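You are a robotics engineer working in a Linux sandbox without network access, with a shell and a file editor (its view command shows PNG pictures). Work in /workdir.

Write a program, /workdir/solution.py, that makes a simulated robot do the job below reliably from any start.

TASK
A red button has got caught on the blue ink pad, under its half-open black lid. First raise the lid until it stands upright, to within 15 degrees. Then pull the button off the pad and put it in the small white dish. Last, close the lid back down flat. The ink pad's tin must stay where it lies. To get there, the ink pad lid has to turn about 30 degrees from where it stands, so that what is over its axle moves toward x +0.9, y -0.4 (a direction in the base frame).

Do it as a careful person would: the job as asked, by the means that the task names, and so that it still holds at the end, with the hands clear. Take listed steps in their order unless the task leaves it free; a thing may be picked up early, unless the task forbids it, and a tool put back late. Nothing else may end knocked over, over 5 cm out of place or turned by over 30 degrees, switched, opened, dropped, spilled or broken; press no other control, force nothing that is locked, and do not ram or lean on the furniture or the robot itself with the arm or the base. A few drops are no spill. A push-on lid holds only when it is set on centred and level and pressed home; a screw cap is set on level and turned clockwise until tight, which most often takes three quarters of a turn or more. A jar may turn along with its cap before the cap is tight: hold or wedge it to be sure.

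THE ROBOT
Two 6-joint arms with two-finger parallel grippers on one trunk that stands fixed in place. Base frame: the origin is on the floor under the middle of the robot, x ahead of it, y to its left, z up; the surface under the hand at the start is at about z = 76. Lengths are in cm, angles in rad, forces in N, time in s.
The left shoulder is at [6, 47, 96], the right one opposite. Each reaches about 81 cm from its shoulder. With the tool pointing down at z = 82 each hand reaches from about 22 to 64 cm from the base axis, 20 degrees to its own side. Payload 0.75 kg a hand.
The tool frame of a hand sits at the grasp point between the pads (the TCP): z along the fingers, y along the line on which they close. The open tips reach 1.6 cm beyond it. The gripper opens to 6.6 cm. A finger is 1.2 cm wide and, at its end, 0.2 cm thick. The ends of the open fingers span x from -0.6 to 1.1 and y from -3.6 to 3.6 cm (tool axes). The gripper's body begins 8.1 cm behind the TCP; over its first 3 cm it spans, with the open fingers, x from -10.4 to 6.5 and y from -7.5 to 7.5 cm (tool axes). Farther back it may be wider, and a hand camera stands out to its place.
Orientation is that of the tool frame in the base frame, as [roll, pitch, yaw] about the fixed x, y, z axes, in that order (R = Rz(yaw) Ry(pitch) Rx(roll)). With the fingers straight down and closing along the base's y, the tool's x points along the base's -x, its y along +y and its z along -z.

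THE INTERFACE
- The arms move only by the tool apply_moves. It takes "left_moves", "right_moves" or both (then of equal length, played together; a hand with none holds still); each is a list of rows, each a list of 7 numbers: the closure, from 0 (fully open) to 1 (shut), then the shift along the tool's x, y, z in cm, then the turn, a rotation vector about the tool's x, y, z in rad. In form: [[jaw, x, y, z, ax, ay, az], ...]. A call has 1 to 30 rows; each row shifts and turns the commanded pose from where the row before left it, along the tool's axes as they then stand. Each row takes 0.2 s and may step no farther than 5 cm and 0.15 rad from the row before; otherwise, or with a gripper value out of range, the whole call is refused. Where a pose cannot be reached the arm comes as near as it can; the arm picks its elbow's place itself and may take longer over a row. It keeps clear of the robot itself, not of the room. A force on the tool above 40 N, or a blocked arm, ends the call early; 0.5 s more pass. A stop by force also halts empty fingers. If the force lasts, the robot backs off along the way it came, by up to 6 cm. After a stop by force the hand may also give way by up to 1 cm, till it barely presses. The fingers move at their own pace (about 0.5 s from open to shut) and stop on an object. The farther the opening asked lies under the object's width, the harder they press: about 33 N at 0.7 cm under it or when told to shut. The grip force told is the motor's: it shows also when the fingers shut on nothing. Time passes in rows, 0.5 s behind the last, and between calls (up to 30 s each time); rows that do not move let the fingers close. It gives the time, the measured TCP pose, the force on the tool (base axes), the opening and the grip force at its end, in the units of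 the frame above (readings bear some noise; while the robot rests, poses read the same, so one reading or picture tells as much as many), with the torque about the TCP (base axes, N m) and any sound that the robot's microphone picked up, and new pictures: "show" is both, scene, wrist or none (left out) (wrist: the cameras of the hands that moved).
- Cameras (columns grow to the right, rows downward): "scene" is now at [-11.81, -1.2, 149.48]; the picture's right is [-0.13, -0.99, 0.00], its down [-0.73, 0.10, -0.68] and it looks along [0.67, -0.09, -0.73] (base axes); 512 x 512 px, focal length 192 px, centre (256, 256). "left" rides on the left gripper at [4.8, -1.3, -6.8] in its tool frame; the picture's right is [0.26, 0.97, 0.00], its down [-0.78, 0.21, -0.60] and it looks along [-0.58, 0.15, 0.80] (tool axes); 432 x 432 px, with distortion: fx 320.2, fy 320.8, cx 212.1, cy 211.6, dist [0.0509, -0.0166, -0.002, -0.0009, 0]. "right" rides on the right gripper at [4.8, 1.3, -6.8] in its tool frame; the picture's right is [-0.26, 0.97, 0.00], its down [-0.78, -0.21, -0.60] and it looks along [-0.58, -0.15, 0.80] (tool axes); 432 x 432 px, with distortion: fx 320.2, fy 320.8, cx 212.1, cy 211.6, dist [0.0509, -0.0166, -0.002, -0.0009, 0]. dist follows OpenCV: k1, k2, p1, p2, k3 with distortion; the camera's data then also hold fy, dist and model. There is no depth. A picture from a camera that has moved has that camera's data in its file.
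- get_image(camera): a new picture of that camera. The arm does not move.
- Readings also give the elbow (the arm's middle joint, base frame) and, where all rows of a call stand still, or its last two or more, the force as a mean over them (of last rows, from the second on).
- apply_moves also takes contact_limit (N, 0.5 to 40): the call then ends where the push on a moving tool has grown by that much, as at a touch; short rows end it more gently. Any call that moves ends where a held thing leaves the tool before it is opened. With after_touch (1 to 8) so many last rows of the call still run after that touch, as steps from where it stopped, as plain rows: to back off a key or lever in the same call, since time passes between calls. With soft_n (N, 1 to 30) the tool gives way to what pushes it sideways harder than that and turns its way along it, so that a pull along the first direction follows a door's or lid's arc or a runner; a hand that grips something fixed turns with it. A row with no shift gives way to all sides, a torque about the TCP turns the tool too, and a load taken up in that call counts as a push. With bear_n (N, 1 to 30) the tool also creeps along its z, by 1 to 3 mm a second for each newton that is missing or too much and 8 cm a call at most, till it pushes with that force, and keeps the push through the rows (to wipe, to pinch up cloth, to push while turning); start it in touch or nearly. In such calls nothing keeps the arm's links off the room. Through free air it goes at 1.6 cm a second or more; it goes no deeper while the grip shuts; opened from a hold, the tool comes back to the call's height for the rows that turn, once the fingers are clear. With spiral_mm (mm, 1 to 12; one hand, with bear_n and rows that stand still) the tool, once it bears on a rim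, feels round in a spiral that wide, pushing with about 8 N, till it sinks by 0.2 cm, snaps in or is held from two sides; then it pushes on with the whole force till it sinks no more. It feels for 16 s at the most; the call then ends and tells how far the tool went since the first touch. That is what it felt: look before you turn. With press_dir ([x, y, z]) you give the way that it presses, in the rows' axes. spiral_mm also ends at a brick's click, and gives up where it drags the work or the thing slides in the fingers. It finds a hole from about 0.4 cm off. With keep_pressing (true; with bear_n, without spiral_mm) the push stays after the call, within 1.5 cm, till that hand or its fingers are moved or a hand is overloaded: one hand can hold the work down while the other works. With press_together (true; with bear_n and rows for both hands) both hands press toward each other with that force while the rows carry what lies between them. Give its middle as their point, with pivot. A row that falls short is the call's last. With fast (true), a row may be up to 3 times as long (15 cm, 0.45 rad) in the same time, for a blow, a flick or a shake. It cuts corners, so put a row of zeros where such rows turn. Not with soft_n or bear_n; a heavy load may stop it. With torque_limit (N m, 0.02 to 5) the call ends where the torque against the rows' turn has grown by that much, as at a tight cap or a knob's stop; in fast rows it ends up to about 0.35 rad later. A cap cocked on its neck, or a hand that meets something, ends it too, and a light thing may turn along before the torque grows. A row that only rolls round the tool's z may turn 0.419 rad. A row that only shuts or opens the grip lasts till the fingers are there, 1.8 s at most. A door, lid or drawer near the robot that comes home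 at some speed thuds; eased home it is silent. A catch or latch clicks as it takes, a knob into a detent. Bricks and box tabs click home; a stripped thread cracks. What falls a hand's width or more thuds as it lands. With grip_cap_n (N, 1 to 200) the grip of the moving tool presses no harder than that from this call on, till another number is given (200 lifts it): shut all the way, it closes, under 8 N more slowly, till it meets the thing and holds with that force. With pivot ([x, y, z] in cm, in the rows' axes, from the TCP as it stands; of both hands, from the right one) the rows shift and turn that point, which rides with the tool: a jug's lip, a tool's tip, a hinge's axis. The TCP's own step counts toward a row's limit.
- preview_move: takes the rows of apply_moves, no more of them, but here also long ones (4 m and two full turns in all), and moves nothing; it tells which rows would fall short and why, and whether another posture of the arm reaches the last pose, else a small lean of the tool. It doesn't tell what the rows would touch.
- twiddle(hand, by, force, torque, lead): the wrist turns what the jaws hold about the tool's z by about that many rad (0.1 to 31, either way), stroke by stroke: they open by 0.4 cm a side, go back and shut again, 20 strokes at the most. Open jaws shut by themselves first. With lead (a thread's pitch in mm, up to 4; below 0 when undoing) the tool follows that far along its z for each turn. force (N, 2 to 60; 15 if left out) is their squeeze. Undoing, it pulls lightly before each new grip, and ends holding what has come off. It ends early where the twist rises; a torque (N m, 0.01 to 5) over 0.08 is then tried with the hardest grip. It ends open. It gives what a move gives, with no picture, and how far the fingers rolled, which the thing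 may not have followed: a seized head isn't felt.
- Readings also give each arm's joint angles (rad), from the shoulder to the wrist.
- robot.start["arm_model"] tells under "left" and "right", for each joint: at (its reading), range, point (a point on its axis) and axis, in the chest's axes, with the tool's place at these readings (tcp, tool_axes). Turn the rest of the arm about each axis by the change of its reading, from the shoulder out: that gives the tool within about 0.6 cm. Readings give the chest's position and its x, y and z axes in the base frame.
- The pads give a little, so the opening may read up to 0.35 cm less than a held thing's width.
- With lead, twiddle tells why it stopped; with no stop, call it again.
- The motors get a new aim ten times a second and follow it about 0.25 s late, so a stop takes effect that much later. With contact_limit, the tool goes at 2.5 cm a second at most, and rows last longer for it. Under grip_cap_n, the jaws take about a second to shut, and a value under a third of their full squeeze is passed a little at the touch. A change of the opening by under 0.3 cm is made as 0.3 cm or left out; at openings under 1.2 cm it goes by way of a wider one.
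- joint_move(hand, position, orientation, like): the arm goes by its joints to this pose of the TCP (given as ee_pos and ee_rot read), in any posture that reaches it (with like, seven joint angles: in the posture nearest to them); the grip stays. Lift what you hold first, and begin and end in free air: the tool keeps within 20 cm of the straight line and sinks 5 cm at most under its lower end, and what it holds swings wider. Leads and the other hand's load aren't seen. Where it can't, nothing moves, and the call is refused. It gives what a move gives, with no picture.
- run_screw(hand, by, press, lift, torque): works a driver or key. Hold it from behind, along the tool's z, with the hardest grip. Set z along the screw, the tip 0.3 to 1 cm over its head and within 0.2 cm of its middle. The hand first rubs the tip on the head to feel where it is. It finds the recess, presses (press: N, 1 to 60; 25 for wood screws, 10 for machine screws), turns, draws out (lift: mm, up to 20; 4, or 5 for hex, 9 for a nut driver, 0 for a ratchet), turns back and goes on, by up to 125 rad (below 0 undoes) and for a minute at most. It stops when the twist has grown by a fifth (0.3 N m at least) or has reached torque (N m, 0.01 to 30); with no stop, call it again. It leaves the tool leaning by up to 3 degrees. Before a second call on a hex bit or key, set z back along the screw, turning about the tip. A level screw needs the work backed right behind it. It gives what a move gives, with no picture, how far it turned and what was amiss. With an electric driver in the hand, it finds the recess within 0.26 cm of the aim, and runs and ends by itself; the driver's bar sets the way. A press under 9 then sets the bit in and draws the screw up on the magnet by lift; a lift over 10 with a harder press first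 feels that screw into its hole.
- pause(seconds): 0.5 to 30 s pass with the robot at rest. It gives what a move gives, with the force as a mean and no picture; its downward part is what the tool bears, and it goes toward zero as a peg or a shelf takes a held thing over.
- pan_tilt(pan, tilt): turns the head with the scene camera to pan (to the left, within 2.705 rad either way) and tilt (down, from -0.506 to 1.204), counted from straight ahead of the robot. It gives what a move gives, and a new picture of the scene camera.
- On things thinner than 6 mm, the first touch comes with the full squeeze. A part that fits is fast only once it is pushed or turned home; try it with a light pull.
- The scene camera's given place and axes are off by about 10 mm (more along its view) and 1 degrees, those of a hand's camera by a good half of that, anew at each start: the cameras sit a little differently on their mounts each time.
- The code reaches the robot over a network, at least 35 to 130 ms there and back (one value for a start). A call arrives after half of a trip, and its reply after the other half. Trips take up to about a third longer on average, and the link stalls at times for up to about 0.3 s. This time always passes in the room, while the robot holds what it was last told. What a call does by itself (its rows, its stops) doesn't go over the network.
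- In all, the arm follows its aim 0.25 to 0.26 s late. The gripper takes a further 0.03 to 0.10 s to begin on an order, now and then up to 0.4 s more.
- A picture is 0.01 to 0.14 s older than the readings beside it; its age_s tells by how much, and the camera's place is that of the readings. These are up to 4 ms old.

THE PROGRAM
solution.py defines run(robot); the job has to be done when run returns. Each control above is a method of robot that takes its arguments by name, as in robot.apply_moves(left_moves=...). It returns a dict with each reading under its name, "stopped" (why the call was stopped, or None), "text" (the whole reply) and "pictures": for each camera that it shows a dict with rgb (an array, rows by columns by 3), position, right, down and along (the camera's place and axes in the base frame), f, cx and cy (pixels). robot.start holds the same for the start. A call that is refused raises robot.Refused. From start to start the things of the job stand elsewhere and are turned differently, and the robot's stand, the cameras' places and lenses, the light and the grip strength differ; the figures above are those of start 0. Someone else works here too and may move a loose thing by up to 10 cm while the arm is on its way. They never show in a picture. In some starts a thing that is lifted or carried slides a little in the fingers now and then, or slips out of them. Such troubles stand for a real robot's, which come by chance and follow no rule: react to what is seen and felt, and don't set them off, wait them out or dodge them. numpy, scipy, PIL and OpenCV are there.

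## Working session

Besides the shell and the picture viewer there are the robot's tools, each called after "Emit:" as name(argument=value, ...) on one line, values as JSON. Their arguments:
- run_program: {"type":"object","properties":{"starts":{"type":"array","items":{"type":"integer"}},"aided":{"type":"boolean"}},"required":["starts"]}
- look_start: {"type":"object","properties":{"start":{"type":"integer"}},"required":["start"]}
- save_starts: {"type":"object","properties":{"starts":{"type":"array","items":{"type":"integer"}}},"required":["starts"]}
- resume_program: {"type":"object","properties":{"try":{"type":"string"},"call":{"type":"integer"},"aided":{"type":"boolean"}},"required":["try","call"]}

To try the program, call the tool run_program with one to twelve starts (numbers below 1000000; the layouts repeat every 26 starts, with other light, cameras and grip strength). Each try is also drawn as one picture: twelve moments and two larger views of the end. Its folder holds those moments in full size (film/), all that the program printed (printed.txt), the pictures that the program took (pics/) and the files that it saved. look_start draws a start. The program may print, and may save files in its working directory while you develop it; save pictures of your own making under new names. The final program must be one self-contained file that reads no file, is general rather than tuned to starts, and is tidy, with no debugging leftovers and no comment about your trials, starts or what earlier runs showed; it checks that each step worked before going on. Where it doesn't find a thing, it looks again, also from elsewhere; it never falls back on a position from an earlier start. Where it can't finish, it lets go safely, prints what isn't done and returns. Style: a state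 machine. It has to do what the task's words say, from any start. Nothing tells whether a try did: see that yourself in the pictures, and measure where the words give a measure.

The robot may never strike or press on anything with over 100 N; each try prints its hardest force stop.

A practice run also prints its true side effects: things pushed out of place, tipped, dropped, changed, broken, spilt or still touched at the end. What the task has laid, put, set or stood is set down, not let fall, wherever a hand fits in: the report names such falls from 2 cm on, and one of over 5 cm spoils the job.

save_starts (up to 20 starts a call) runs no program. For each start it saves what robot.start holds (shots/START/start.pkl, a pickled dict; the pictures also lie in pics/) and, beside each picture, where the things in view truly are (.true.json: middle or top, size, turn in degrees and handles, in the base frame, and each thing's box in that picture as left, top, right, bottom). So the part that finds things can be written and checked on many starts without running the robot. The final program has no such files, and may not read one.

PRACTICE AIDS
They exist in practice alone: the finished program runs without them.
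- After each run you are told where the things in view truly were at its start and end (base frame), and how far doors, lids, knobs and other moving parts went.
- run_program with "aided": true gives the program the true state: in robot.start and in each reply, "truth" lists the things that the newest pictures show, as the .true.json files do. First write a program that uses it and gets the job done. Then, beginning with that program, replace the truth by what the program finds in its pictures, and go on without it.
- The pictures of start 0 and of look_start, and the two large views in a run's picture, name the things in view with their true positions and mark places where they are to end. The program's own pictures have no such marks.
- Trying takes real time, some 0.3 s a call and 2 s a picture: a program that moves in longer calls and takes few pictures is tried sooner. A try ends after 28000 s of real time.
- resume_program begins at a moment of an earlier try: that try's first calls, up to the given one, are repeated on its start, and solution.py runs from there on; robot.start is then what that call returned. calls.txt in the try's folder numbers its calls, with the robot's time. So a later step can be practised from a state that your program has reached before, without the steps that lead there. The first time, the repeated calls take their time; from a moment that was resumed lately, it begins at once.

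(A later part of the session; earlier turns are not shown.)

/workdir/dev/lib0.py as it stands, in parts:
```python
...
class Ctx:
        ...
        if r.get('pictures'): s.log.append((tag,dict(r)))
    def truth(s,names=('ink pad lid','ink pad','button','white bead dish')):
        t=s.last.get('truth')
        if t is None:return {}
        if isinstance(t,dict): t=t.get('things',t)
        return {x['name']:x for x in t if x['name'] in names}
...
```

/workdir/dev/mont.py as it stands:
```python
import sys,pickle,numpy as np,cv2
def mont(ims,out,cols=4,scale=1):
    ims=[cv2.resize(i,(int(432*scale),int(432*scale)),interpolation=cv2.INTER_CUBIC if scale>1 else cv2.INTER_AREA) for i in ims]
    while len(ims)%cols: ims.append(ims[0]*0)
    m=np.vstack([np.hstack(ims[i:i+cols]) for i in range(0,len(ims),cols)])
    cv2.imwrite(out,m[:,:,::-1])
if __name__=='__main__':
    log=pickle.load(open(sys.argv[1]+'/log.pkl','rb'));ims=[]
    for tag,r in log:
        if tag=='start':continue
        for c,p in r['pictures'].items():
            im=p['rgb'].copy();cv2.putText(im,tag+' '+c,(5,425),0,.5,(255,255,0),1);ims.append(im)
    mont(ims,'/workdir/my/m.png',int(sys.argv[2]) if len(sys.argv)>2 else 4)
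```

```bash
cd /workdir; sed -e "s/'ink pad lid'/lid/; s/, 'white bead dish.*//; s/, None, None//; s/, None)/)/g; s/ right t / /; s/ w [0-9.]* [0-9.]* None//" runs/005_start0/printed.txt | cut -c1-170 | head -64; python3 dev/mont.py runs/005_start0 6; python3 - <<'E'
import sys;sys.path.insert(0,'dev')
from mont import *
log=pickle.load(open('runs/005_start0/log.pkl','rb'));ims=[]
for tag,r in log[3:]:
    if tag[0]=='[' or tag in('a68','a84','c10','c3','c0','c20'):continue
    im=r['pictures']['right']['rgb'].copy();cv2.putText(im,tag,(5,425),0,.8,(255,255,0),2);ims.append(im)
mont(ims,'my/m.png',5,.75)
E
```

```text
park left t 2.5 cmd [ 30.  28. 104.] err [ 0.05 -0.28 -0.18] roterr [ 0.09  0.92 -0.02] F [10.6, -8.2, 6.6]
v2 5.2 cmd [31.44 -5.77 90.  ] err [ 0.   -0.43  0.23] roterr [-0.23 -0.02  0.27] F [-8.9, -16.1, 0.1]
v3 6.6 cmd [35.06 -7.46 86.  ] err [0.14 0.25 0.63] roterr [ 0.35 -0.41  0.27] F [0.7, 0.8, 7.0]
[ 0.31 -0.14 -0.94]
pre 8.2 cmd [36.78 -8.26 83.3 ] err [0.25 0.19 0.6 ] roterr [ 0.57 -0.52 -0.21] F [2.2, 4.2, 5.3]
   TRUTH {lid: ([42.6, -11.0, 80.3], 59.7), 'button': ([38.3, -10.4, 77.4], 10.0, 0), 'ink pad': ([40.5, -10.0, 76.6], -115.0, 0)
a60 10.2 cmd [39.54 -9.55 83.01] err [-0.19 -0.04  0.24] roterr [-0.12 -0.06 -0.16] F [-10.9, -14.6, 2.5]
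   TRUTH {lid: ([42.6, -11.0, 80.3], 59.7), 'button': ([38.3, -10.4, 77.4], 10.0, 0), 'ink pad': ([40.5, -10.0, 76.6], -115.0, 0)
a68 11.4 cmd [40.38 -9.94 83.46] err [-0.11  0.03 -0.01] roterr [-0.11 -0.2   0.09] F [-10.4, -15.5, 0.0]
   TRUTH {lid: ([42.6, -11.0, 80.3], 59.7), 'button': ([38.3, -10.4, 77.4], 10.0, 0), 'ink pad': ([40.5, -10.0, 76.6], -115.0, 0)
a76 12.6 cmd [ 41.27 -10.36  83.78] err [-0.07 -0.05 -0.07] roterr [-0.17 -0.17  0.07] F [-10.5, -13.8, -0.3]
   TRUTH {lid: ([43.0, -11.2, 80.5], 66.6), 'button': ([38.3, -10.4, 77.4], 10.0, 0), 'ink pad': ([40.5, -10.0, 76.6], -115.0, 0)
a84 13.8 cmd [ 42.19 -10.79  83.96] err [-0.17  0.12  0.11] roterr [ 0.01 -0.19  0.02] F [-12.2, -15.2, 0.6]
   TRUTH {lid: ([43.5, -11.4, 80.6], 74.0), 'button': ([38.3, -10.4, 77.4], 10.0, 0), 'ink pad': ([40.5, -10.0, 76.6], -115.0, 0)
a92 15.0 cmd [ 43.12 -11.23  83.99] err [-0.18  0.05  0.19] roterr [ 0.01 -0.19  0.13] F [-11.7, -14.7, 1.0]
   TRUTH {lid: ([44.0, -11.6, 80.6], 82.6), 'button': ([38.3, -10.4, 77.4], 10.0, 0), 'ink pad': ([40.5, -10.0, 76.6], -115.0, 0)
a97 16.0 cmd [ 43.71 -11.5   83.94] err [-0.22  0.01  0.2 ] roterr [-0.08 -0.21 -0.01] F [-12.4, -13.8, 1.7]
   TRUTH {lid: ([44.3, -11.8, 80.6], 87.4), 'button': ([38.3, -10.4, 77.4], 10.0, 0), 'ink pad': ([40.5, -10.0, 76.6], -115.0, 0)
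back 17.2 cmd [37.68 -8.68 85.3 ] err [ 0.14 -0.04 -1.4 ] roterr [-1.05  0.36  0.1 ] F [10.9, 17.3, -5.8]
   TRUTH {lid: ([44.4, -11.8, 80.5], 89.6), 'button': ([38.3, -10.4, 77.4], 11.0, 0), 'ink pad': ([40.5, -10.0, 76.6], -115.0, 0)
v2 18.8 cmd [31.44 -5.77 90.  ] err [-0.02 -0.27 -1.6 ] roterr [-1.9   0.89 -0.13] F [-2.2, -3.6, -9.3]
v3 20.2 cmd [35.06 -7.46 86.  ] err [0.1  0.35 0.61] roterr [ 0.17 -0.39  0.1 ] F [0.5, 0.2, 5.5]
v4 21.6 cmd [38.69 -9.15 82.  ] err [-0.14  0.18  0.41] roterr [ 0.01 -0.19  0.1 ] F [-3.2, -2.8, 4.3]
   TRUTH {lid: ([44.4, -11.8, 80.5], 89.6), 'button': ([38.3, -10.4, 77.4], 11.0, 0), 'ink pad': ([40.5, -10.0, 76.6], -115.0, 0)
[0, 0, -0.2] 22.4 cmd [38.69 -9.15 81.8 ] err [-0.17  0.12  0.37] roterr [-0.21  0.03  0.1 ] F [-7.0, -7.5, 4.0]
[0, 0, -0.2] 23.2 cmd [38.69 -9.15 81.6 ] err [-0.08  0.14  0.42] roterr [-0.03 -0.11  0.1 ] F [-5.6, -4.8, 4.1]
[0, 0, -0.2] 24.0 cmd [38.69 -9.15 81.4 ] err [0.   0.17 0.46] roterr [ 0.01 -0.19  0.1 ] F [-1.3, -1.2, 4.7]
[0, 0, -0.2] 24.8 cmd [38.69 -9.15 81.2 ] err [0.03 0.16 0.57] roterr [ 0.09 -0.29  0.1 ] F [-0.8, -0.5, 5.3]
[0, 0, 0.2] 25.6 cmd [38.69 -9.15 81.4 ] err [0.03 0.15 0.34] roterr [-0.01 -0.25  0.1 ] F [-1.8, -2.5, 2.9]
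[0, 0, 0.2] 26.4 cmd [38.69 -9.15 81.6 ] err [0.07 0.13 0.14] roterr [ 0.03 -0.14  0.1 ] F [-6.4, -7.1, 1.1]
[0, 0, 0.2] 27.1 cmd [38.69 -9.15 81.8 ] err [ 0.05  0.04 -0.08] roterr [-0.13 -0.07  0.1 ] F [-5.4, -5.9, 0.2]
[0, 0, 0.2] 27.9 cmd [38.69 -9.15 82.  ] err [ 0.01 -0.01 -0.28] roterr [-0.29  0.14  0.1 ] F [-2.3, -3.3, 0.4]
[0.2, 0, 0] 28.7 cmd [38.89 -9.15 82.  ] err [-0.2  -0.06 -0.26] roterr [-0.45  0.21  0.1 ] F [-10.8, -10.5, -0.3]
[0.2, 0, 0] 29.5 cmd [39.09 -9.15 82.  ] err [-0.16 -0.09 -0.08] roterr [-0.29  0.14  0.1 ] F [-12.9, -13.4, -1.1]
[0.2, 0, 0] 30.3 cmd [39.29 -9.15 82.  ] err [-0.15 -0.01  0.11] roterr [-0.13 -0.07  0.1 ] F [-14.1, -15.2, 1.2]
[-0.2, 0, 0] 31.1 cmd [39.09 -9.15 82.  ] err [0.1  0.01 0.13] roterr [-0.08 -0.09  0.1 ] F [-4.3, -4.6, 2.6]
[-0.2, 0, 0] 31.9 cmd [38.89 -9.15 82.  ] err [0.23 0.03 0.11] roterr [-0.13 -0.07  0.1 ] F [6.2, 6.9, 2.9]
[-0.2, 0, 0] 32.7 cmd [38.69 -9.15 82.  ] err [0.3  0.06 0.02] roterr [-0.23 -0.02  0.1 ] F [7.4, 8.0, 2.9]
[-0.2, 0, 0] 33.5 cmd [38.49 -9.15 82.  ] err [ 0.2   0.05 -0.18] roterr [-0.34  0.16  0.1 ] F [8.3, 9.1, 2.1]
[0, 0.2, 0] 34.3 cmd [38.49 -8.95 82.  ] err [ 0.11 -0.08 -0.18] roterr [-0.45  0.21  0.1 ] F [0.3, -0.8, -0.4]
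[0, 0.2, 0] 35.1 cmd [38.49 -8.75 82.  ] err [ 0.08 -0.16 -0.07] roterr [-0.34  0.16  0.1 ] F [-11.6, -13.8, -0.4]
[0, 0.2, 0] 35.9 cmd [38.49 -8.55 82.  ] err [ 0.09 -0.17  0.1 ] roterr [-0.19  0.09  0.1 ] F [-12.3, -14.3, 0.3]
[0, -0.2, 0] 36.6 cmd [38.49 -8.75 82.  ] err [0.09 0.04 0.11] roterr [-0.19  0.09  0.1 ] F [-4.5, -6.3, 1.2]
[0, -0.2, 0] 37.4 cmd [38.49 -8.95 82.  ] err [0.04 0.17 0.  ] roterr [-0.29  0.14  0.1 ] F [6.6, 8.8, 2.3]
[0, -0.2, 0] 38.2 cmd [38.49 -9.15 82.  ] err [ 0.03  0.23 -0.15] roterr [-0.39  0.18  0.1 ] F [7.8, 9.2, 1.9]
[0, -0.2, 0] 39.0 cmd [38.49 -9.35 82.  ] err [-0.05  0.13 -0.46] roterr [-0.61  0.41 -0.01] F [9.3, 11.8, -0.1]
 40.2 cmd [38.69 -9.15 89.6 ] err [-0.34 -0.21 -1.73] roterr [-1.68  1.35 -0.01] F [-0.9, -2.4, -9.0]
over 41.6 cmd [ 47.75 -13.38  89.6 ] err [-0.2   0.09  0.26] roterr [-0.08  0.04 -0.01] F [-20.1, -15.3, -2.4]
behind 42.6 cmd [ 47.75 -13.38  84.6 ] err [0.05 0.26 0.63] roterr [ 0.45 -0.21 -0.01] F [5.8, 4.2, 5.7]
   TRUTH {lid: ([44.4, -11.8, 80.5], 89.6), 'button': ([38.3, -10.4, 77.4], 11.0, 0), 'ink pad': ([40.5, -10.0, 76.6], -115.0, 0)
c97 44.1 cmd [ 45.73 -12.44  84.27] err [-0.01 -0.09 -0.99] roterr [-0.57  0.9  -0.01] F [15.8, 12.6, -1.1]
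   TRUTH {lid: ([44.2, -11.7, 80.6], 85.5), 'button': ([38.3, -10.4, 77.4], 11.0, 0), 'ink pad': ([40.5, -10.0, 76.6], -115.0, 0)
c80 45.5 cmd [ 44.12 -11.69  84.43] err [-0.1  -0.15 -1.51] roterr [-0.99  1.47 -0.  ] F [19.4, 17.4, -3.6]
   TRUTH {lid: ([43.0, -11.2, 80.4], 65.2), 'button': ([38.3, -10.4, 77.4], 11.0, 0), 'ink pad': ([40.5, -10.0, 76.6], -115.0, 0)
c65 46.9 cmd [ 42.72 -11.04  84.13] err [-0.13 -0.17 -1.5 ] roterr [-1.04  1.37 -0.  ] F [19.0, 17.4, -4.2]
   TRUTH {lid: ([41.3, -10.4, 79.2], 30.8), 'button': ([38.3, -10.4, 77.4], 11.0, 0), 'ink pad': ([40.5, -10.0, 76.6], -115.0, 0)
c50 48.3 cmd [ 41.43 -10.44  83.45] err [ 0.08 -0.14 -1.39] roterr [-0.99  1.22 -0.01] F [17.5, 17.2, -4.9]
   TRUTH {lid: ([40.5, -10.0, 77.5], 1.1), 'button': ([38.3, -10.4, 77.4], 11.0, 1), 'ink pad': ([40.5, -10.0, 76.6], -115.0, 0)
c35 49.7 cmd [40.35 -9.93 82.41] err [ 0.13 -0.06 -1.06] roterr [-0.7   0.89 -0.01] F [13.6, 13.6, -2.6]
   TRUTH {lid: ([40.5, -10.0, 77.5], 1.1), 'button': ([38.3, -10.4, 77.4], 11.0, 1), 'ink pad': ([40.5, -10.0, 76.6], -115.0, 0)
c20 51.1 cmd [39.55 -9.56 81.11] err [ 0.15  0.01 -0.47] roterr [-0.33  0.47 -0.01] F [9.5, 11.8, -0.8]
   TRUTH {lid: ([40.5, -10.0, 77.5], 1.1), 'button': ([38.3, -10.4, 77.4], 11.0, 1), 'ink pad': ([40.5, -10.0, 76.6], -115.0, 0)
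c10 52.3 cmd [39.2  -9.39 80.13] err [0.32 0.09 0.16] roterr [ 0.23  0.02 -0.02] F [6.9, 6.6, 3.7]
   TRUTH {lid: ([40.5, -10.0, 77.5], 1.1), 'button': ([38.3, -10.4, 77.4], 11.0, 1), 'ink pad': ([40.5, -10.0, 76.6], -115.0, 0)
```

View /workdir/my/m.png

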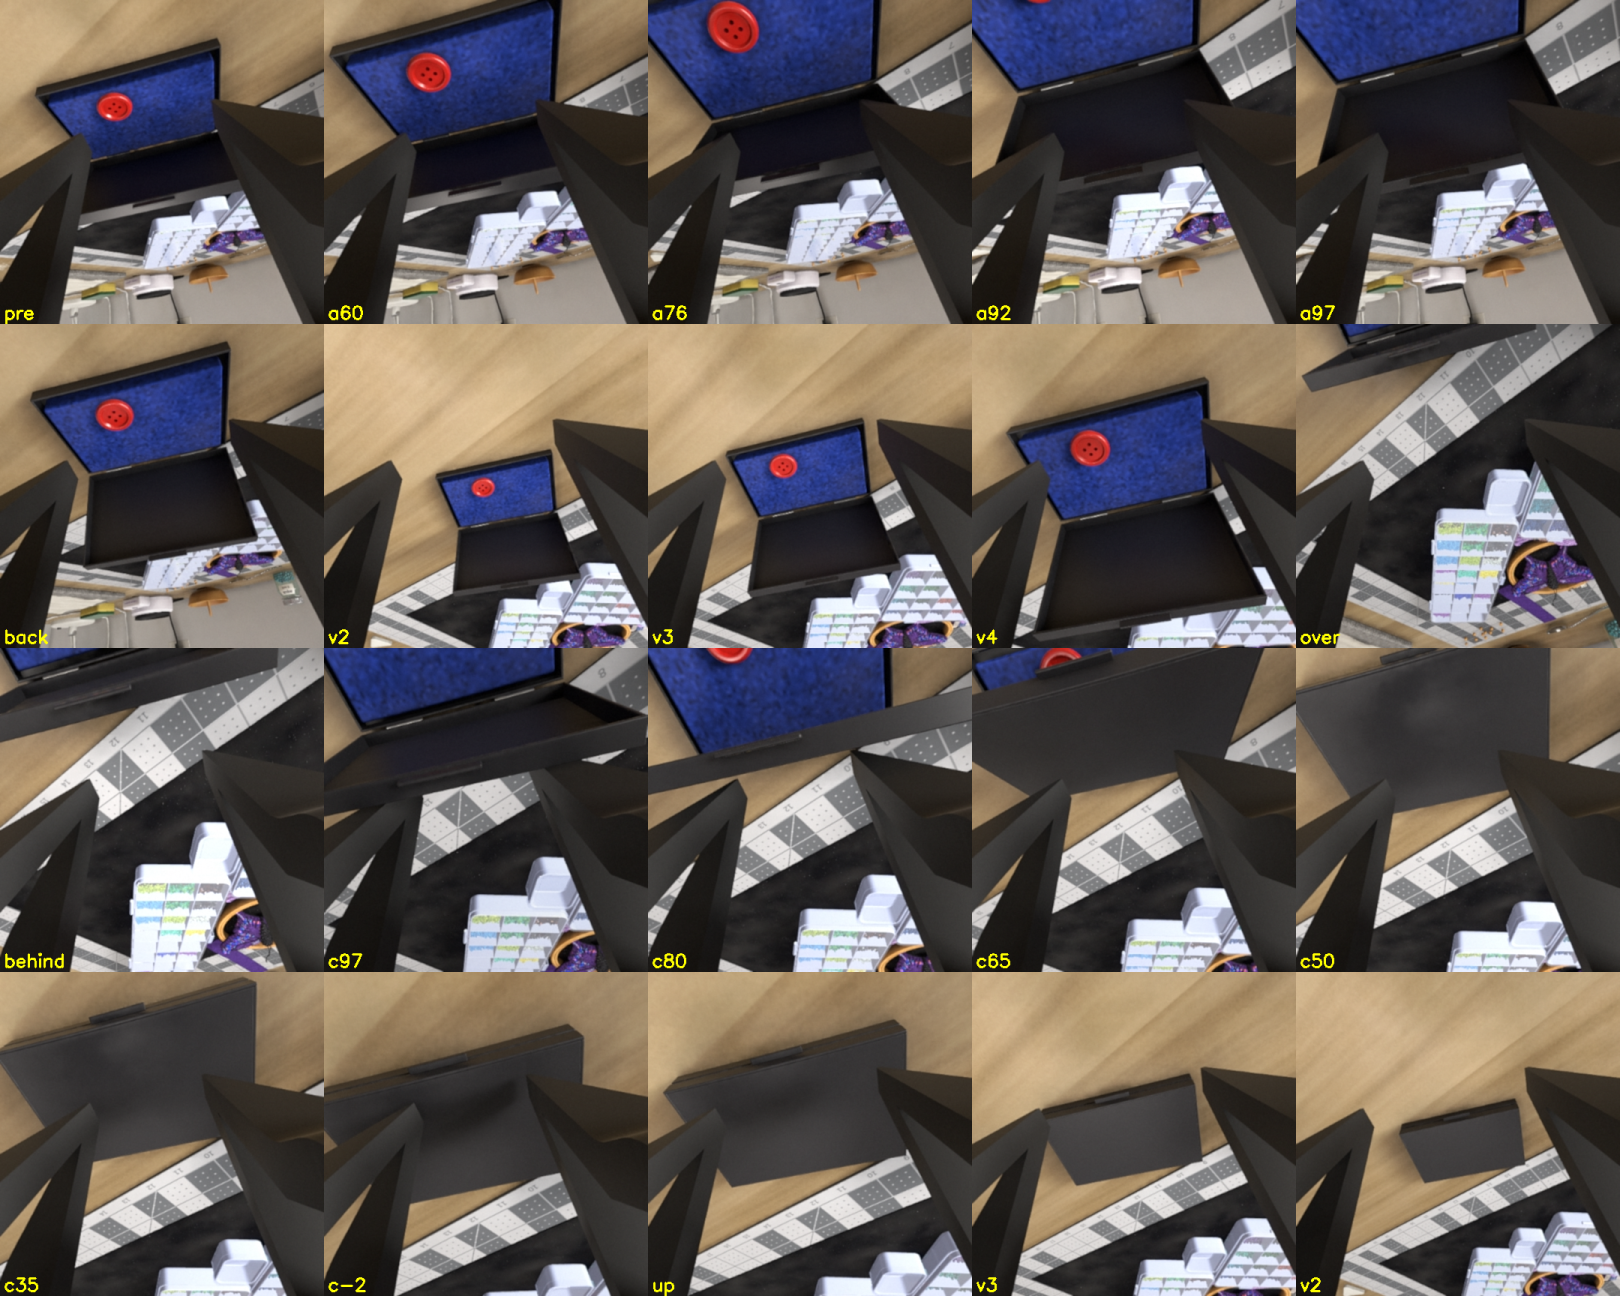

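```bash
cd /workdir; cat > dev/kin.py <<'E'
import numpy as np
from scipy.spatial.transform import Rotation as Rot
class Chain:
    def __init__(s,m,chest):
        k=[i for i,(lo,hi) in enumerate(m['range']) if hi>lo]
        s.k=k;s.at=np.array(m['at'])[k];s.pt=np.array(m['point'])[k]+chest;s.ax=np.array(m['axis'])[k]
        s.ax/=np.linalg.norm(s.ax,axis=1)[:,None]
        s.tcp=np.array(m['tcp'])+chest;s.T=Rot.from_matrix(np.array(m['tool_axes']).T).as_matrix()
    def fk(s,q):
        R=np.eye(3);t=np.zeros(3);P=[];A=[]
        for p,a,d in zip(s.pt,s.ax,q-s.at):
            P.append(R@p+t);A.append(R@a)
            Q=Rot.from_rotvec(a*d).as_matrix();t=t+R@(p-Q@p);R=R@Q
        x=R@s.tcp+t;A=np.array(A)
        return x,R@s.T,np.vstack([np.cross(A,x-np.array(P)).T,A.T])
    def ik(s,p,R,q):
        for i in range(12):
            x,Q,J=s.fk(q);q=q+np.linalg.solve(J,np.r_[p-x,Rot.from_matrix(R@Q.T).as_rotvec()])
        return q
E
python3 - <<'E'
import sys,re;sys.path.insert(0,'dev')
from kin import *
import pickle
np.set_printoptions(precision=2,suppress=True,linewidth=170)
log=pickle.load(open('runs/005_start0/log.pkl','rb'))
st=log[0][1];ch=Chain(st['arm_model']['right'],np.array([0,0,96.01]))
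lines=[l for l in open('runs/005_start0/printed.txt') if ' right t ' in l]
by={float(re.search(r' t ([\d.]+)',l).group(1)):l for l in lines}
qp=ch.at
for tag,r in log[1:]:
    q=np.array(r['right_joint angles'])[ch.k];x,Q,J=ch.fk(q)
    p=np.array(r['right_ee_pos']);R=Rot.from_euler('xyz',r['right_ee_rot']).as_matrix()
    l=by[r['time_s']];f=lambda k:np.array(re.search(k+r' \[([^\]]*)\]',l).group(1).split(),float)
    e=np.linalg.solve(J,np.r_[f(' err'),np.radians(f('roterr'))])
    print(f'{tag:13s}','fk',x-p,'dq',np.round(1000*(q-qp)).astype(int),'qerr',np.round(1000*e).astype(int), [l for l in r['text'].split('\n') if 'sound' in l or 'hear' in l or 'thud' in l]);qp=q
print(J)
E
```

```text
v2            fk [ 0.02  0.01 -0.01] dq [ 147  419  143    0 -569  581] qerr [ -4 -13  13  -3   3  -8] []
v3            fk [ 0.04 -0.02  0.08] dq [-77  75  -5   2 -84 -75] qerr [  2  -5 -14  -2  10  -2] []
pre           fk [ 0.01 -0.    0.01] dq [  98   37   82 -403 -120  306] qerr [-1 -7 -8 -3  3  3] []
a60           fk [ 0.02 -0.07  0.  ] dq [-58  17  -7   0 -14 -56] qerr [ 4 -7  4 -1  6  5] []
a68           fk [-0.05 -0.   -0.07] dq [-17   4 -12   0  -2 -25] qerr [ 4 -1  3 -5 -1  5] []
a76           fk [-0.02  0.06  0.02] dq [-21   0 -13   2   4 -24] qerr [ 2 -1  5 -6 -2  5] []
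a84           fk [-0.02  0.04 -0.02] dq [-17   1 -14   3   3 -21] qerr [ 5 -3  2 -3  1  6] []
a92           fk [-0.02  0.03 -0.01] dq [-21   4 -12   2   2 -25] qerr [ 4 -7  6 -3  0  4] []
a97           fk [0.01 0.01 0.08] dq [-13   3  -7   0   0 -12] qerr [ 5 -8  7 -5  1  7] []
back          fk [ 0.05 -0.   -0.  ] dq [126 -15  39   0  40 119] qerr [ -1  35 -11  -6  -5   2] []
v2            fk [-0.07  0.01  0.05] dq [   4  -81  -65  393  173 -176] qerr [-1 36 -4 -4  5  3] []
v3            fk [0.01 0.03 0.01] dq [-77  37   0   0 -79 -79] qerr [  4  -1 -20  -4  15   4] []
v4            fk [-0.02  0.   -0.02] dq [-77  84   2   1 -82 -78] qerr [ 5 -7 -3 -3  7  5] []
[0, 0, -0.2]  fk [-0.03  0.01 -0.03] dq [0 5 0 0 0 0] qerr [ 5 -5 -5 -2 13  4] []
[0, 0, -0.2]  fk [0.03 0.02 0.02] dq [-2  3 -2  0 -5 -2] qerr [ 4 -6 -5 -2 10  3] []
[0, 0, -0.2]  fk [0.   0.04 0.08] dq [ 0  2  0  0 -5  0] qerr [ 3 -5 -8 -3 11  3] []
[0, 0, -0.2]  fk [0.08 0.03 0.07] dq [-2  2  0  0 -4  0] qerr [ 3 -8 -7 -3 10  2] []
[0, 0, 0.2]   fk [ 0.02 -0.04 -0.05] dq [0 2 2 0 0 0] qerr [ 3 -3 -7 -4  7  3] []
[0, 0, 0.2]   fk [-0.  0. -0.] dq [ 0  0 -2  0  2 -2] qerr [ 1  1 -7 -2  4  0] []
[0, 0, 0.2]   fk [0.   0.   0.02] dq [-1  0  0  0  4 -2] qerr [ 1  4 -4 -3  1  0] []
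[0, 0, 0.2]   fk [0.   0.01 0.02] dq [0 0 0 0 3 0] qerr [ 0  8 -4 -2  2 -1] []
[0.2, 0, 0]   fk [-0.04 -0.   -0.  ] dq [0 0 0 0 4 0] qerr [ 3  4  2 -3  2  3] []
[0.2, 0, 0]   fk [0.11 0.01 0.06] dq [-6  0 -9  0  3 -5] qerr [ 2 -1  4 -2  2  1] []
[0.2, 0, 0]   fk [0.03 0.01 0.01] dq [-1  1 -7  0  4 -2] qerr [ 3 -5  4 -3  1  3] []
[-0.2, 0, 0]  fk [-0.    0.01  0.01] dq [ 0  0 -1  0  0  0] qerr [-1  0 -5 -2  5 -1] []
[-0.2, 0, 0]  fk [ 0.01 -0.    0.01] dq [1 0 1 0 0 0] qerr [ -2   4 -12  -3   9  -3] []
[-0.2, 0, 0]  fk [ 0.   -0.04 -0.01] dq [ 2  0  4  0 -2  4] qerr [ -3   9 -18  -3  12  -3] []
[-0.2, 0, 0]  fk [ 0.02 -0.04  0.  ] dq [ 4  0  7  0 -2  3] qerr [ -2  12 -16  -2  10  -3] []
[0, 0.2, 0]   fk [-0.   -0.01  0.  ] dq [3 0 0 0 0 4] qerr [-2  9 -9 -3  9 -2] []
[0, 0.2, 0]   fk [-0.01 -0.03 -0.  ] dq [ 2  0 -4  0  4  2] qerr [-3  3 -3 -2  6 -3] []
[0, 0.2, 0]   fk [ 0.02 -0.02  0.02] dq [ 2  0 -7  0  3  1] qerr [-3 -2 -1 -1  6 -4] []
[0, -0.2, 0]  fk [ 0.04 -0.    0.03] dq [ 0  0 -1  0  0  0] qerr [  0   3 -10  -1  11  -2] []
[0, -0.2, 0]  fk [0.02 0.04 0.06] dq [ 0  0  3  2 -2  0] qerr [  2   8 -16  -2  13   1] []
[0, -0.2, 0]  fk [0.02 0.01 0.03] dq [-2  0  7  0 -5  0] qerr [  3  13 -19  -2  13   3] []
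[0, -0.2, 0]  fk [0.   0.05 0.02] dq [-2  0 12  0 -7 -3] qerr [  3  18 -16  -2  11   4] []
over          fk [-0.01 -0.06 -0.03] dq [-181   23 -335    0  304 -182] qerr [ 4 -5  0 -1  6  4] []
behind        fk [-0.02 -0.05 -0.03] dq [  -2   51   65    5 -124   -1] qerr [  2  -6 -11   4   9   1] []
c97           fk [ 0.04 -0.04  0.01] dq [ 33  -2  71   0 -46  33] qerr [ -2  25 -11   3   5  -3] []
c80           fk [0.   0.03 0.04] dq [ 33 -16  42   0 -15  31] qerr [ -3  37 -16   5   9  -4] []
c65           fk [-0.03 -0.    0.  ] dq [ 28 -17  44   0 -26  28] qerr [ -2  36 -12   4   6  -4] []
c50           fk [-0.05  0.07  0.07] dq [ 25  -4  26   0 -25  24] qerr [ -4  38 -21   3  10  -5] []
c35           fk [ 0.01  0.02 -0.01] dq [ 22  -1  31  -2 -37  23] qerr [ -4  31 -20   3   8  -5] []
c20           fk [-0.03  0.03 -0.  ] dq [ 18  -2  30   0 -38  18] qerr [ -3  18 -16   2   8  -4] []
c10           fk [-0.01 -0.02 -0.02] dq [  5   0  14   0 -26   7] qerr [ -5   4 -14   3   7  -6] []
c3            fk [ 0.04 -0.01 -0.01] dq [  3   2   5   0 -16   3] qerr [ -4  -5 -14   3   9  -6] []
c0            fk [ 0.07 -0.03 -0.01] dq [ 0  5  0  0 -7  0] qerr [ -4  -5 -17   2  10  -4] []
c-2           fk [-0.01  0.03  0.05] dq [ 2  2  4  0 -7  0] qerr [ -4  -5 -15   2   8  -5] []
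up            fk [0.02 0.03 0.03] dq [  2 -27  -4  -5  84   7] qerr [-2 35  5 -2 -1  1] []
v3            fk [0.   0.   0.01] dq [ 84 -76   4   0  58  82] qerr [ -3  37 -20  -2   8  -3] []
v2            fk [-0.07  0.03 -0.02] dq [ 84 -72  -2   0  89  84] qerr [-1 34 -1 -2  4  2] []
[[-40.93  -4.02 -15.84 -16.21 -10.47   0.  ]
 [ 25.3   -6.52 -25.67   9.98 -16.99  -0.  ]
 [  0.   -48.12 -27.4   -0.05   0.8    0.  ]
 [  0.    -0.85  -0.85   0.49  -0.85  -0.02]
 [  0.     0.53   0.53   0.8    0.52  -0.04]
 [  1.     0.    -0.    -0.34  -0.    -1.  ]]
```

```bash
cd /workdir; cat > dev/calib.py <<'E'
import numpy as np,cv2,pickle,sys
from scipy.spatial.transform import Rotation as Rot
from scipy.ndimage import map_coordinates,gaussian_filter
from scipy.optimize import least_squares
np.set_printoptions(precision=2,suppress=True,linewidth=170)
class View:
    def __init__(s,p):
        s.rgb=p['rgb'];s.f=np.array([p['f'],p.get('fy',p['f'])]);s.c=np.array([p['cx'],p['cy']]);s.d=np.array(p.get('dist',np.zeros(5)),float)
        s.R=Rot.from_matrix(np.column_stack([p['right'],p['down'],p['along']])).as_matrix();s.t=np.array(p['position'],float)
    def px(s,X):
        x,y=X[...,0]/X[...,2],X[...,1]/X[...,2];k1,k2,p1,p2,k3=s.d;r=x*x+y*y;g=1+r*(k1+r*(k2+r*k3))
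        return np.stack([x*g+2*p1*x*y+p2*(r+2*x*x),y*g+p1*(r+2*y*y)+2*p2*x*y],-1)*s.f+s.c
def parts(D,ang):
    c,s=np.cos(ang),np.sin(ang);I=np.eye(3);O=np.zeros(3)
    H=np.array([[c,0,s],[0,1,0],[-s,0,c]])
    return [(I,O,np.array([-3.6,-5.5,0]),np.array([3.6,5.5,D[0]])),(I,O,np.array([-D[1],-D[2],D[0]]),np.array([D[1],D[2],1.2])),
      (H,np.array([D[3],0,D[4]]),np.array([-D[5],-D[6],D[8]]),np.array([-D[9],D[6],D[7]]))]
D0=np.array([.8,3.3,5.2,3.7,.8,7.4,5.6,.8,0,0])
E_=[(a,b) for a in range(8) for b in range(8) if a<b and bin(a^b).count('1')==1]
def corners(b):
    R,t,lo,hi=b
    return np.array([[(lo,hi)[i&1][0],(lo,hi)[i>>1&1][1],(lo,hi)[i>>2][2]] for i in range(8)])@R.T+t
def hit(o,d,B):
    T=[]
    for R,t,lo,hi in B:
        oo=(o-t)@R;dd=d@R;dd=np.where(abs(dd)<1e-9,1e-9,dd);a=(lo-oo)/dd;b=(hi-oo)/dd
        n=np.minimum(a,b).max(1);f=np.maximum(a,b).min(1);T.append(np.where((n<f)&(n>0),n,np.inf))
    T=np.array(T);return np.where(np.isfinite(T.min(0)),T.argmin(0),-1),T.min(0)
def pts(B,idx,fr):
    C=np.array([corners(b) for b in B]);A=C[idx[:,0],idx[:,1]];Bq=C[idx[:,0],idx[:,2]]
    return A+(Bq-A)*fr[:,None],Bq-A
def match(v,R,t,B,rng):
    idx=[];fr=[]
    for k,b in enumerate(B):
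        C=corners(b)
        for a,c in E_:
            n=int(np.linalg.norm(C[a]-C[c])/.25)
            for f in (np.arange(n)+.5)/max(n,1): idx.append((k,a,c));fr.append(f)
    idx=np.array(idx);fr=np.array(fr);X,E=pts(B,idx,fr)
    d=X-t;dist=np.linalg.norm(d,axis=1);d/=dist[:,None];N=np.cross(d,E);N/=np.linalg.norm(N,axis=1)[:,None]
    vis=hit(t,d,B)[1]>dist-.02
    mat=np.array([1,2,1,0]);L=[mat[hit(t,d+N*k/v.f[0],B)[0]] for k in(-3,-.2,.2,3)]
    ok=vis&(L[0]==L[1])&(L[2]==L[3])&(L[1]!=L[2])&~((idx[:,0]==1)&((idx[:,1]<4)))&~((idx[:,0]==0)&((L[1]==2)|(L[2]==2)))
    sg=np.where(L[2]==1,-1,1)
    N*=sg[:,None];other=np.where(L[2]==1,L[1],L[2]);ok&=(L[1]==1)|(L[2]==1)
    p=v.px((X-t)@R);q=v.px((X+N*.01-t)@R);e=v.px((X+E*.001-t)@R)-p;n=np.c_[-e[:,1],e[:,0]];n/=np.linalg.norm(n,axis=1)[:,None];n*=np.sign(((q-p)*n).sum(1))[:,None]
    ok&=(p>4).all(1)&(p<427).all(1)
    idx,fr,p,n,other=idx[ok],fr[ok],p[ok],n[ok],other[ok]
    im=gaussian_filter(v.rgb.astype(float),(.7,.7,0));ch=[im[...,0],None,im[...,2]-im[...,0]]
    s=np.arange(-rng-1,rng+1.01,.25);S=p[:,None]+n[:,None]*s[None,:,None]
    prof=np.where((other==0)[:,None],map_coordinates(ch[0],[S[...,1],S[...,0]],order=1),map_coordinates(ch[2],[S[...,1],S[...,0]],order=1))
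    g=gaussian_filter(prof,(0,2.5),order=(0,1))*4;k=g[:,4:-4].argmax(1)+4;gm=g[np.arange(len(k)),k]
    ok=(gm>5)&(k>4)&(k<len(s)-5)
    return idx[ok],fr[ok],(p+n*s[k][:,None])[ok],n[ok],other[ok]
def res(v,x,R0,t0,D,ang,M):
    R=Rot.from_rotvec(x[3:6]).as_matrix()@R0;t=t0+x[:3]
    return ((v.px((pts(parts(D,ang),M[0],M[1])[0]-t)@R)-M[2])*M[3]).sum(1)
def fit(v,R,t,D,ang,rngs=(25,12,6,3,2)):
    for rng in rngs:
        M=match(v,R,t,parts(D,ang),rng)
        x=least_squares(lambda x:np.r_[res(v,x,R,t,D,ang,M),x[:3]*rng/8,x[3:]*rng*2],np.zeros(6),loss='cauchy',f_scale=rng/4).x
        R=Rot.from_rotvec(x[3:6]).as_matrix()@R;t=t+x[:3]
    return R,t,M
def draw(v,R,t,B,M,z=2):
    im=cv2.resize((255*(v.rgb/255.)**.7).astype(np.uint8),None,fx=z,fy=z,interpolation=cv2.INTER_CUBIC)
    for b in B:
        C=corners(b)
        for a,c in E_:
            P=v.px((np.linspace(C[a],C[c],10)-t)@R);cv2.polylines(im,[np.int32(((P+.5)*z-.5)*16)],False,(0,255,0),1,cv2.LINE_AA,4)
    for p in M[2]: cv2.circle(im,tuple(np.int32((p+.5)*z)),1,(255,0,0),-1)
    return im
if __name__=='__main__':
    log=pickle.load(open('runs/005_start0/log.pkl','rb'))
    PR=Rot.from_euler('z',-25,degrees=True).as_matrix();Pt=np.array([40.5,-10,76.])
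    V=[]
    for tag,r in log[1:35]:
        if tag in('a92','a97','a84'):continue
        v=View(r['pictures']['right']);ang=np.radians([t for t in r['truth'] if t['name']=='ink pad lid'][0]['now'])
        R,t=PR.T@v.R,PR.T@(v.t-Pt)
        if tag[0]=='[' : R1,t1=dR@R,t+dt
        else: R1,t1=R,t
        R1,t1,M=fit(v,R1,t1,D0,ang);dR=R1@R.T;dt=t1-t
        V.append([tag,v,R1,t1,ang,M,R,t,r])
    D=D0.copy()
    for it in range(2):
        W=V[:12]
        def f(x): return np.concatenate([res(w[1],x[10+6*i:16+6*i],w[2],w[3],x[:10],w[4],w[5]) for i,w in enumerate(W)]+[(x[:10]-D0)*3])
        x=least_squares(f,np.r_[D,np.zeros(6*len(W))],loss='cauchy',f_scale=.5).x;D=x[:10];print(D,np.median(abs(f(x))))
        for w in V: w[2],w[3],w[5]=fit(w[1],w[2],w[3],D,w[4],(4,2,2))
    for tag,v,R1,t1,ang,M,R,t,r in V:
        tcp=PR.T@(np.array(r['right_ee_pos'])-Pt);loc=R.T@(tcp-t)
        print(f'{tag:13s}',len(M[0]),'cam',t1-t,'tcp',t1+R1@loc-tcp,'rot',Rot.from_matrix(R1@R.T).as_rotvec(degrees=True),np.median(abs(res(v,np.zeros(6),R1,t1,D,ang,M))).round(2))
    cv2.imwrite('my/m.png',np.hstack([draw(w[1],w[2],w[3],parts(D,w[4]),w[5]) for w in (V[1],V[9])])[:,:,::-1])
E
python3 dev/calib.py
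```

```text
[ 0.66  3.15  5.06  2.83  1.53  6.94  5.3   0.92  0.22 -0.93] 0.15363611165231228
[ 0.77  3.1   5.05  2.63  1.61  6.98  5.28  1.    0.35 -1.05] 0.18206559770569727
v2            301 cam [-1.09  0.42  0.21] tcp [-0.94  0.9   0.25] rot [ 3.02 -1.09  1.45] 0.24
v3            296 cam [-1.03  0.42  0.2 ] tcp [-0.86  0.9   0.25] rot [ 3.02 -1.23  1.42] 0.24
pre           92 cam [-0.93  2.18  0.98] tcp [-1.2   1.43  0.85] rot [-5.46  2.4  -2.47] 0.14
a60           80 cam [ 0.87 -1.41  1.57] tcp [ 0.06 -0.54  0.46] rot [7.13 8.98 1.85] 0.32
a68           85 cam [1.17 0.41 0.93] tcp [0.45 0.53 0.02] rot [0.71 7.93 0.43] 0.25
a76           107 cam [ 1.77 -3.67  0.31] tcp [ 0.95 -1.42 -0.72] rot [12.62  8.94  9.58] 0.25
back          211 cam [-1.59  0.52 -0.06] tcp [-1.38  1.    0.15] rot [ 2.5  -2.11  2.32] 0.25
v2            100 cam [-2.55  3.03 -5.8 ] tcp [-1.12  2.41 -4.32] rot [ -3.09 -14.34  -2.98] 0.08
v3            201 cam [-0.86  0.44  1.07] tcp [-0.87  0.89  0.99] rot [2.73 0.31 1.44] 0.24
v4            87 cam [0.68 0.8  1.21] tcp [-0.05  0.35  0.84] rot [-3.43  5.93 -0.32] 0.01
[0, 0, -0.2]  91 cam [-0.9   0.16  0.26] tcp [-0.77  0.08  0.37] rot [-0.83 -1.06  0.22] 0.02
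[0, 0, -0.2]  111 cam [ 0.82 -0.06  1.58] tcp [-0.02  0.38  1.  ] rot [2.84 6.95 1.17] 0.12
[0, 0, -0.2]  167 cam [-1.27  0.47 -0.01] tcp [-0.9   0.92  0.19] rot [ 2.79 -2.89  1.41] 0.31
[0, 0, -0.2]  168 cam [-1.3   0.47 -0.05] tcp [-0.9   0.93  0.17] rot [ 2.89 -3.18  1.44] 0.31
[0, 0, 0.2]   168 cam [-1.36  0.44 -0.12] tcp [-0.92  0.92  0.14] rot [ 2.96 -3.54  1.44] 0.29
[0, 0, 0.2]   172 cam [-1.34  0.44 -0.1 ] tcp [-0.92  0.91  0.16] rot [ 2.95 -3.42  1.46] 0.27
[0, 0, 0.2]   171 cam [-1.35  0.47 -0.12] tcp [-0.92  0.94  0.13] rot [ 2.93 -3.44  1.45] 0.27
[0, 0, 0.2]   174 cam [-1.35  0.46 -0.11] tcp [-0.92  0.94  0.14] rot [ 2.97 -3.45  1.49] 0.29
[0.2, 0, 0]   175 cam [-1.35  0.44 -0.08] tcp [-0.93  0.92  0.16] rot [ 2.96 -3.38  1.5 ] 0.29
[0.2, 0, 0]   173 cam [-1.3   0.51 -0.04] tcp [-0.92  0.96  0.17] rot [ 2.8  -3.04  1.44] 0.29
[0.2, 0, 0]   169 cam [-1.29  0.61 -0.06] tcp [-0.91  0.99  0.16] rot [ 2.35 -3.07  1.26] 0.22
[-0.2, 0, 0]  175 cam [-1.11  0.58  0.07] tcp [-0.83  0.98  0.21] rot [ 2.45 -2.2   1.31] 0.26
[-0.2, 0, 0]  176 cam [-1.17  0.55  0.03] tcp [-0.85  0.97  0.2 ] rot [ 2.63 -2.5   1.35] 0.26
[-0.2, 0, 0]  173 cam [-1.11  0.55  0.08] tcp [-0.81  0.99  0.24] rot [ 2.66 -2.3   1.38] 0.31
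[-0.2, 0, 0]  170 cam [-1.31  0.49 -0.09] tcp [-0.9   0.95  0.14] rot [ 2.89 -3.26  1.41] 0.31
[0, 0.2, 0]   168 cam [-1.32  0.47 -0.09] tcp [-0.92  0.94  0.14] rot [ 2.93 -3.23  1.44] 0.31
[0, 0.2, 0]   171 cam [-1.32  0.46 -0.1 ] tcp [-0.92  0.92  0.13] rot [ 2.9  -3.23  1.41] 0.28
[0, 0.2, 0]   168 cam [-1.08  0.51  0.11] tcp [-0.83  0.95  0.23] rot [ 2.74 -1.95  1.36] 0.21
[0, -0.2, 0]  169 cam [-1.11  0.51  0.09] tcp [-0.84  0.96  0.22] rot [ 2.76 -2.1   1.35] 0.24
[0, -0.2, 0]  170 cam [-1.07  0.53  0.12] tcp [-0.81  0.98  0.25] rot [ 2.79 -2.03  1.35] 0.2
[0, -0.2, 0]  168 cam [-1.35  0.47 -0.11] tcp [-0.93  0.94  0.13] rot [ 2.97 -3.32  1.44] 0.25
```

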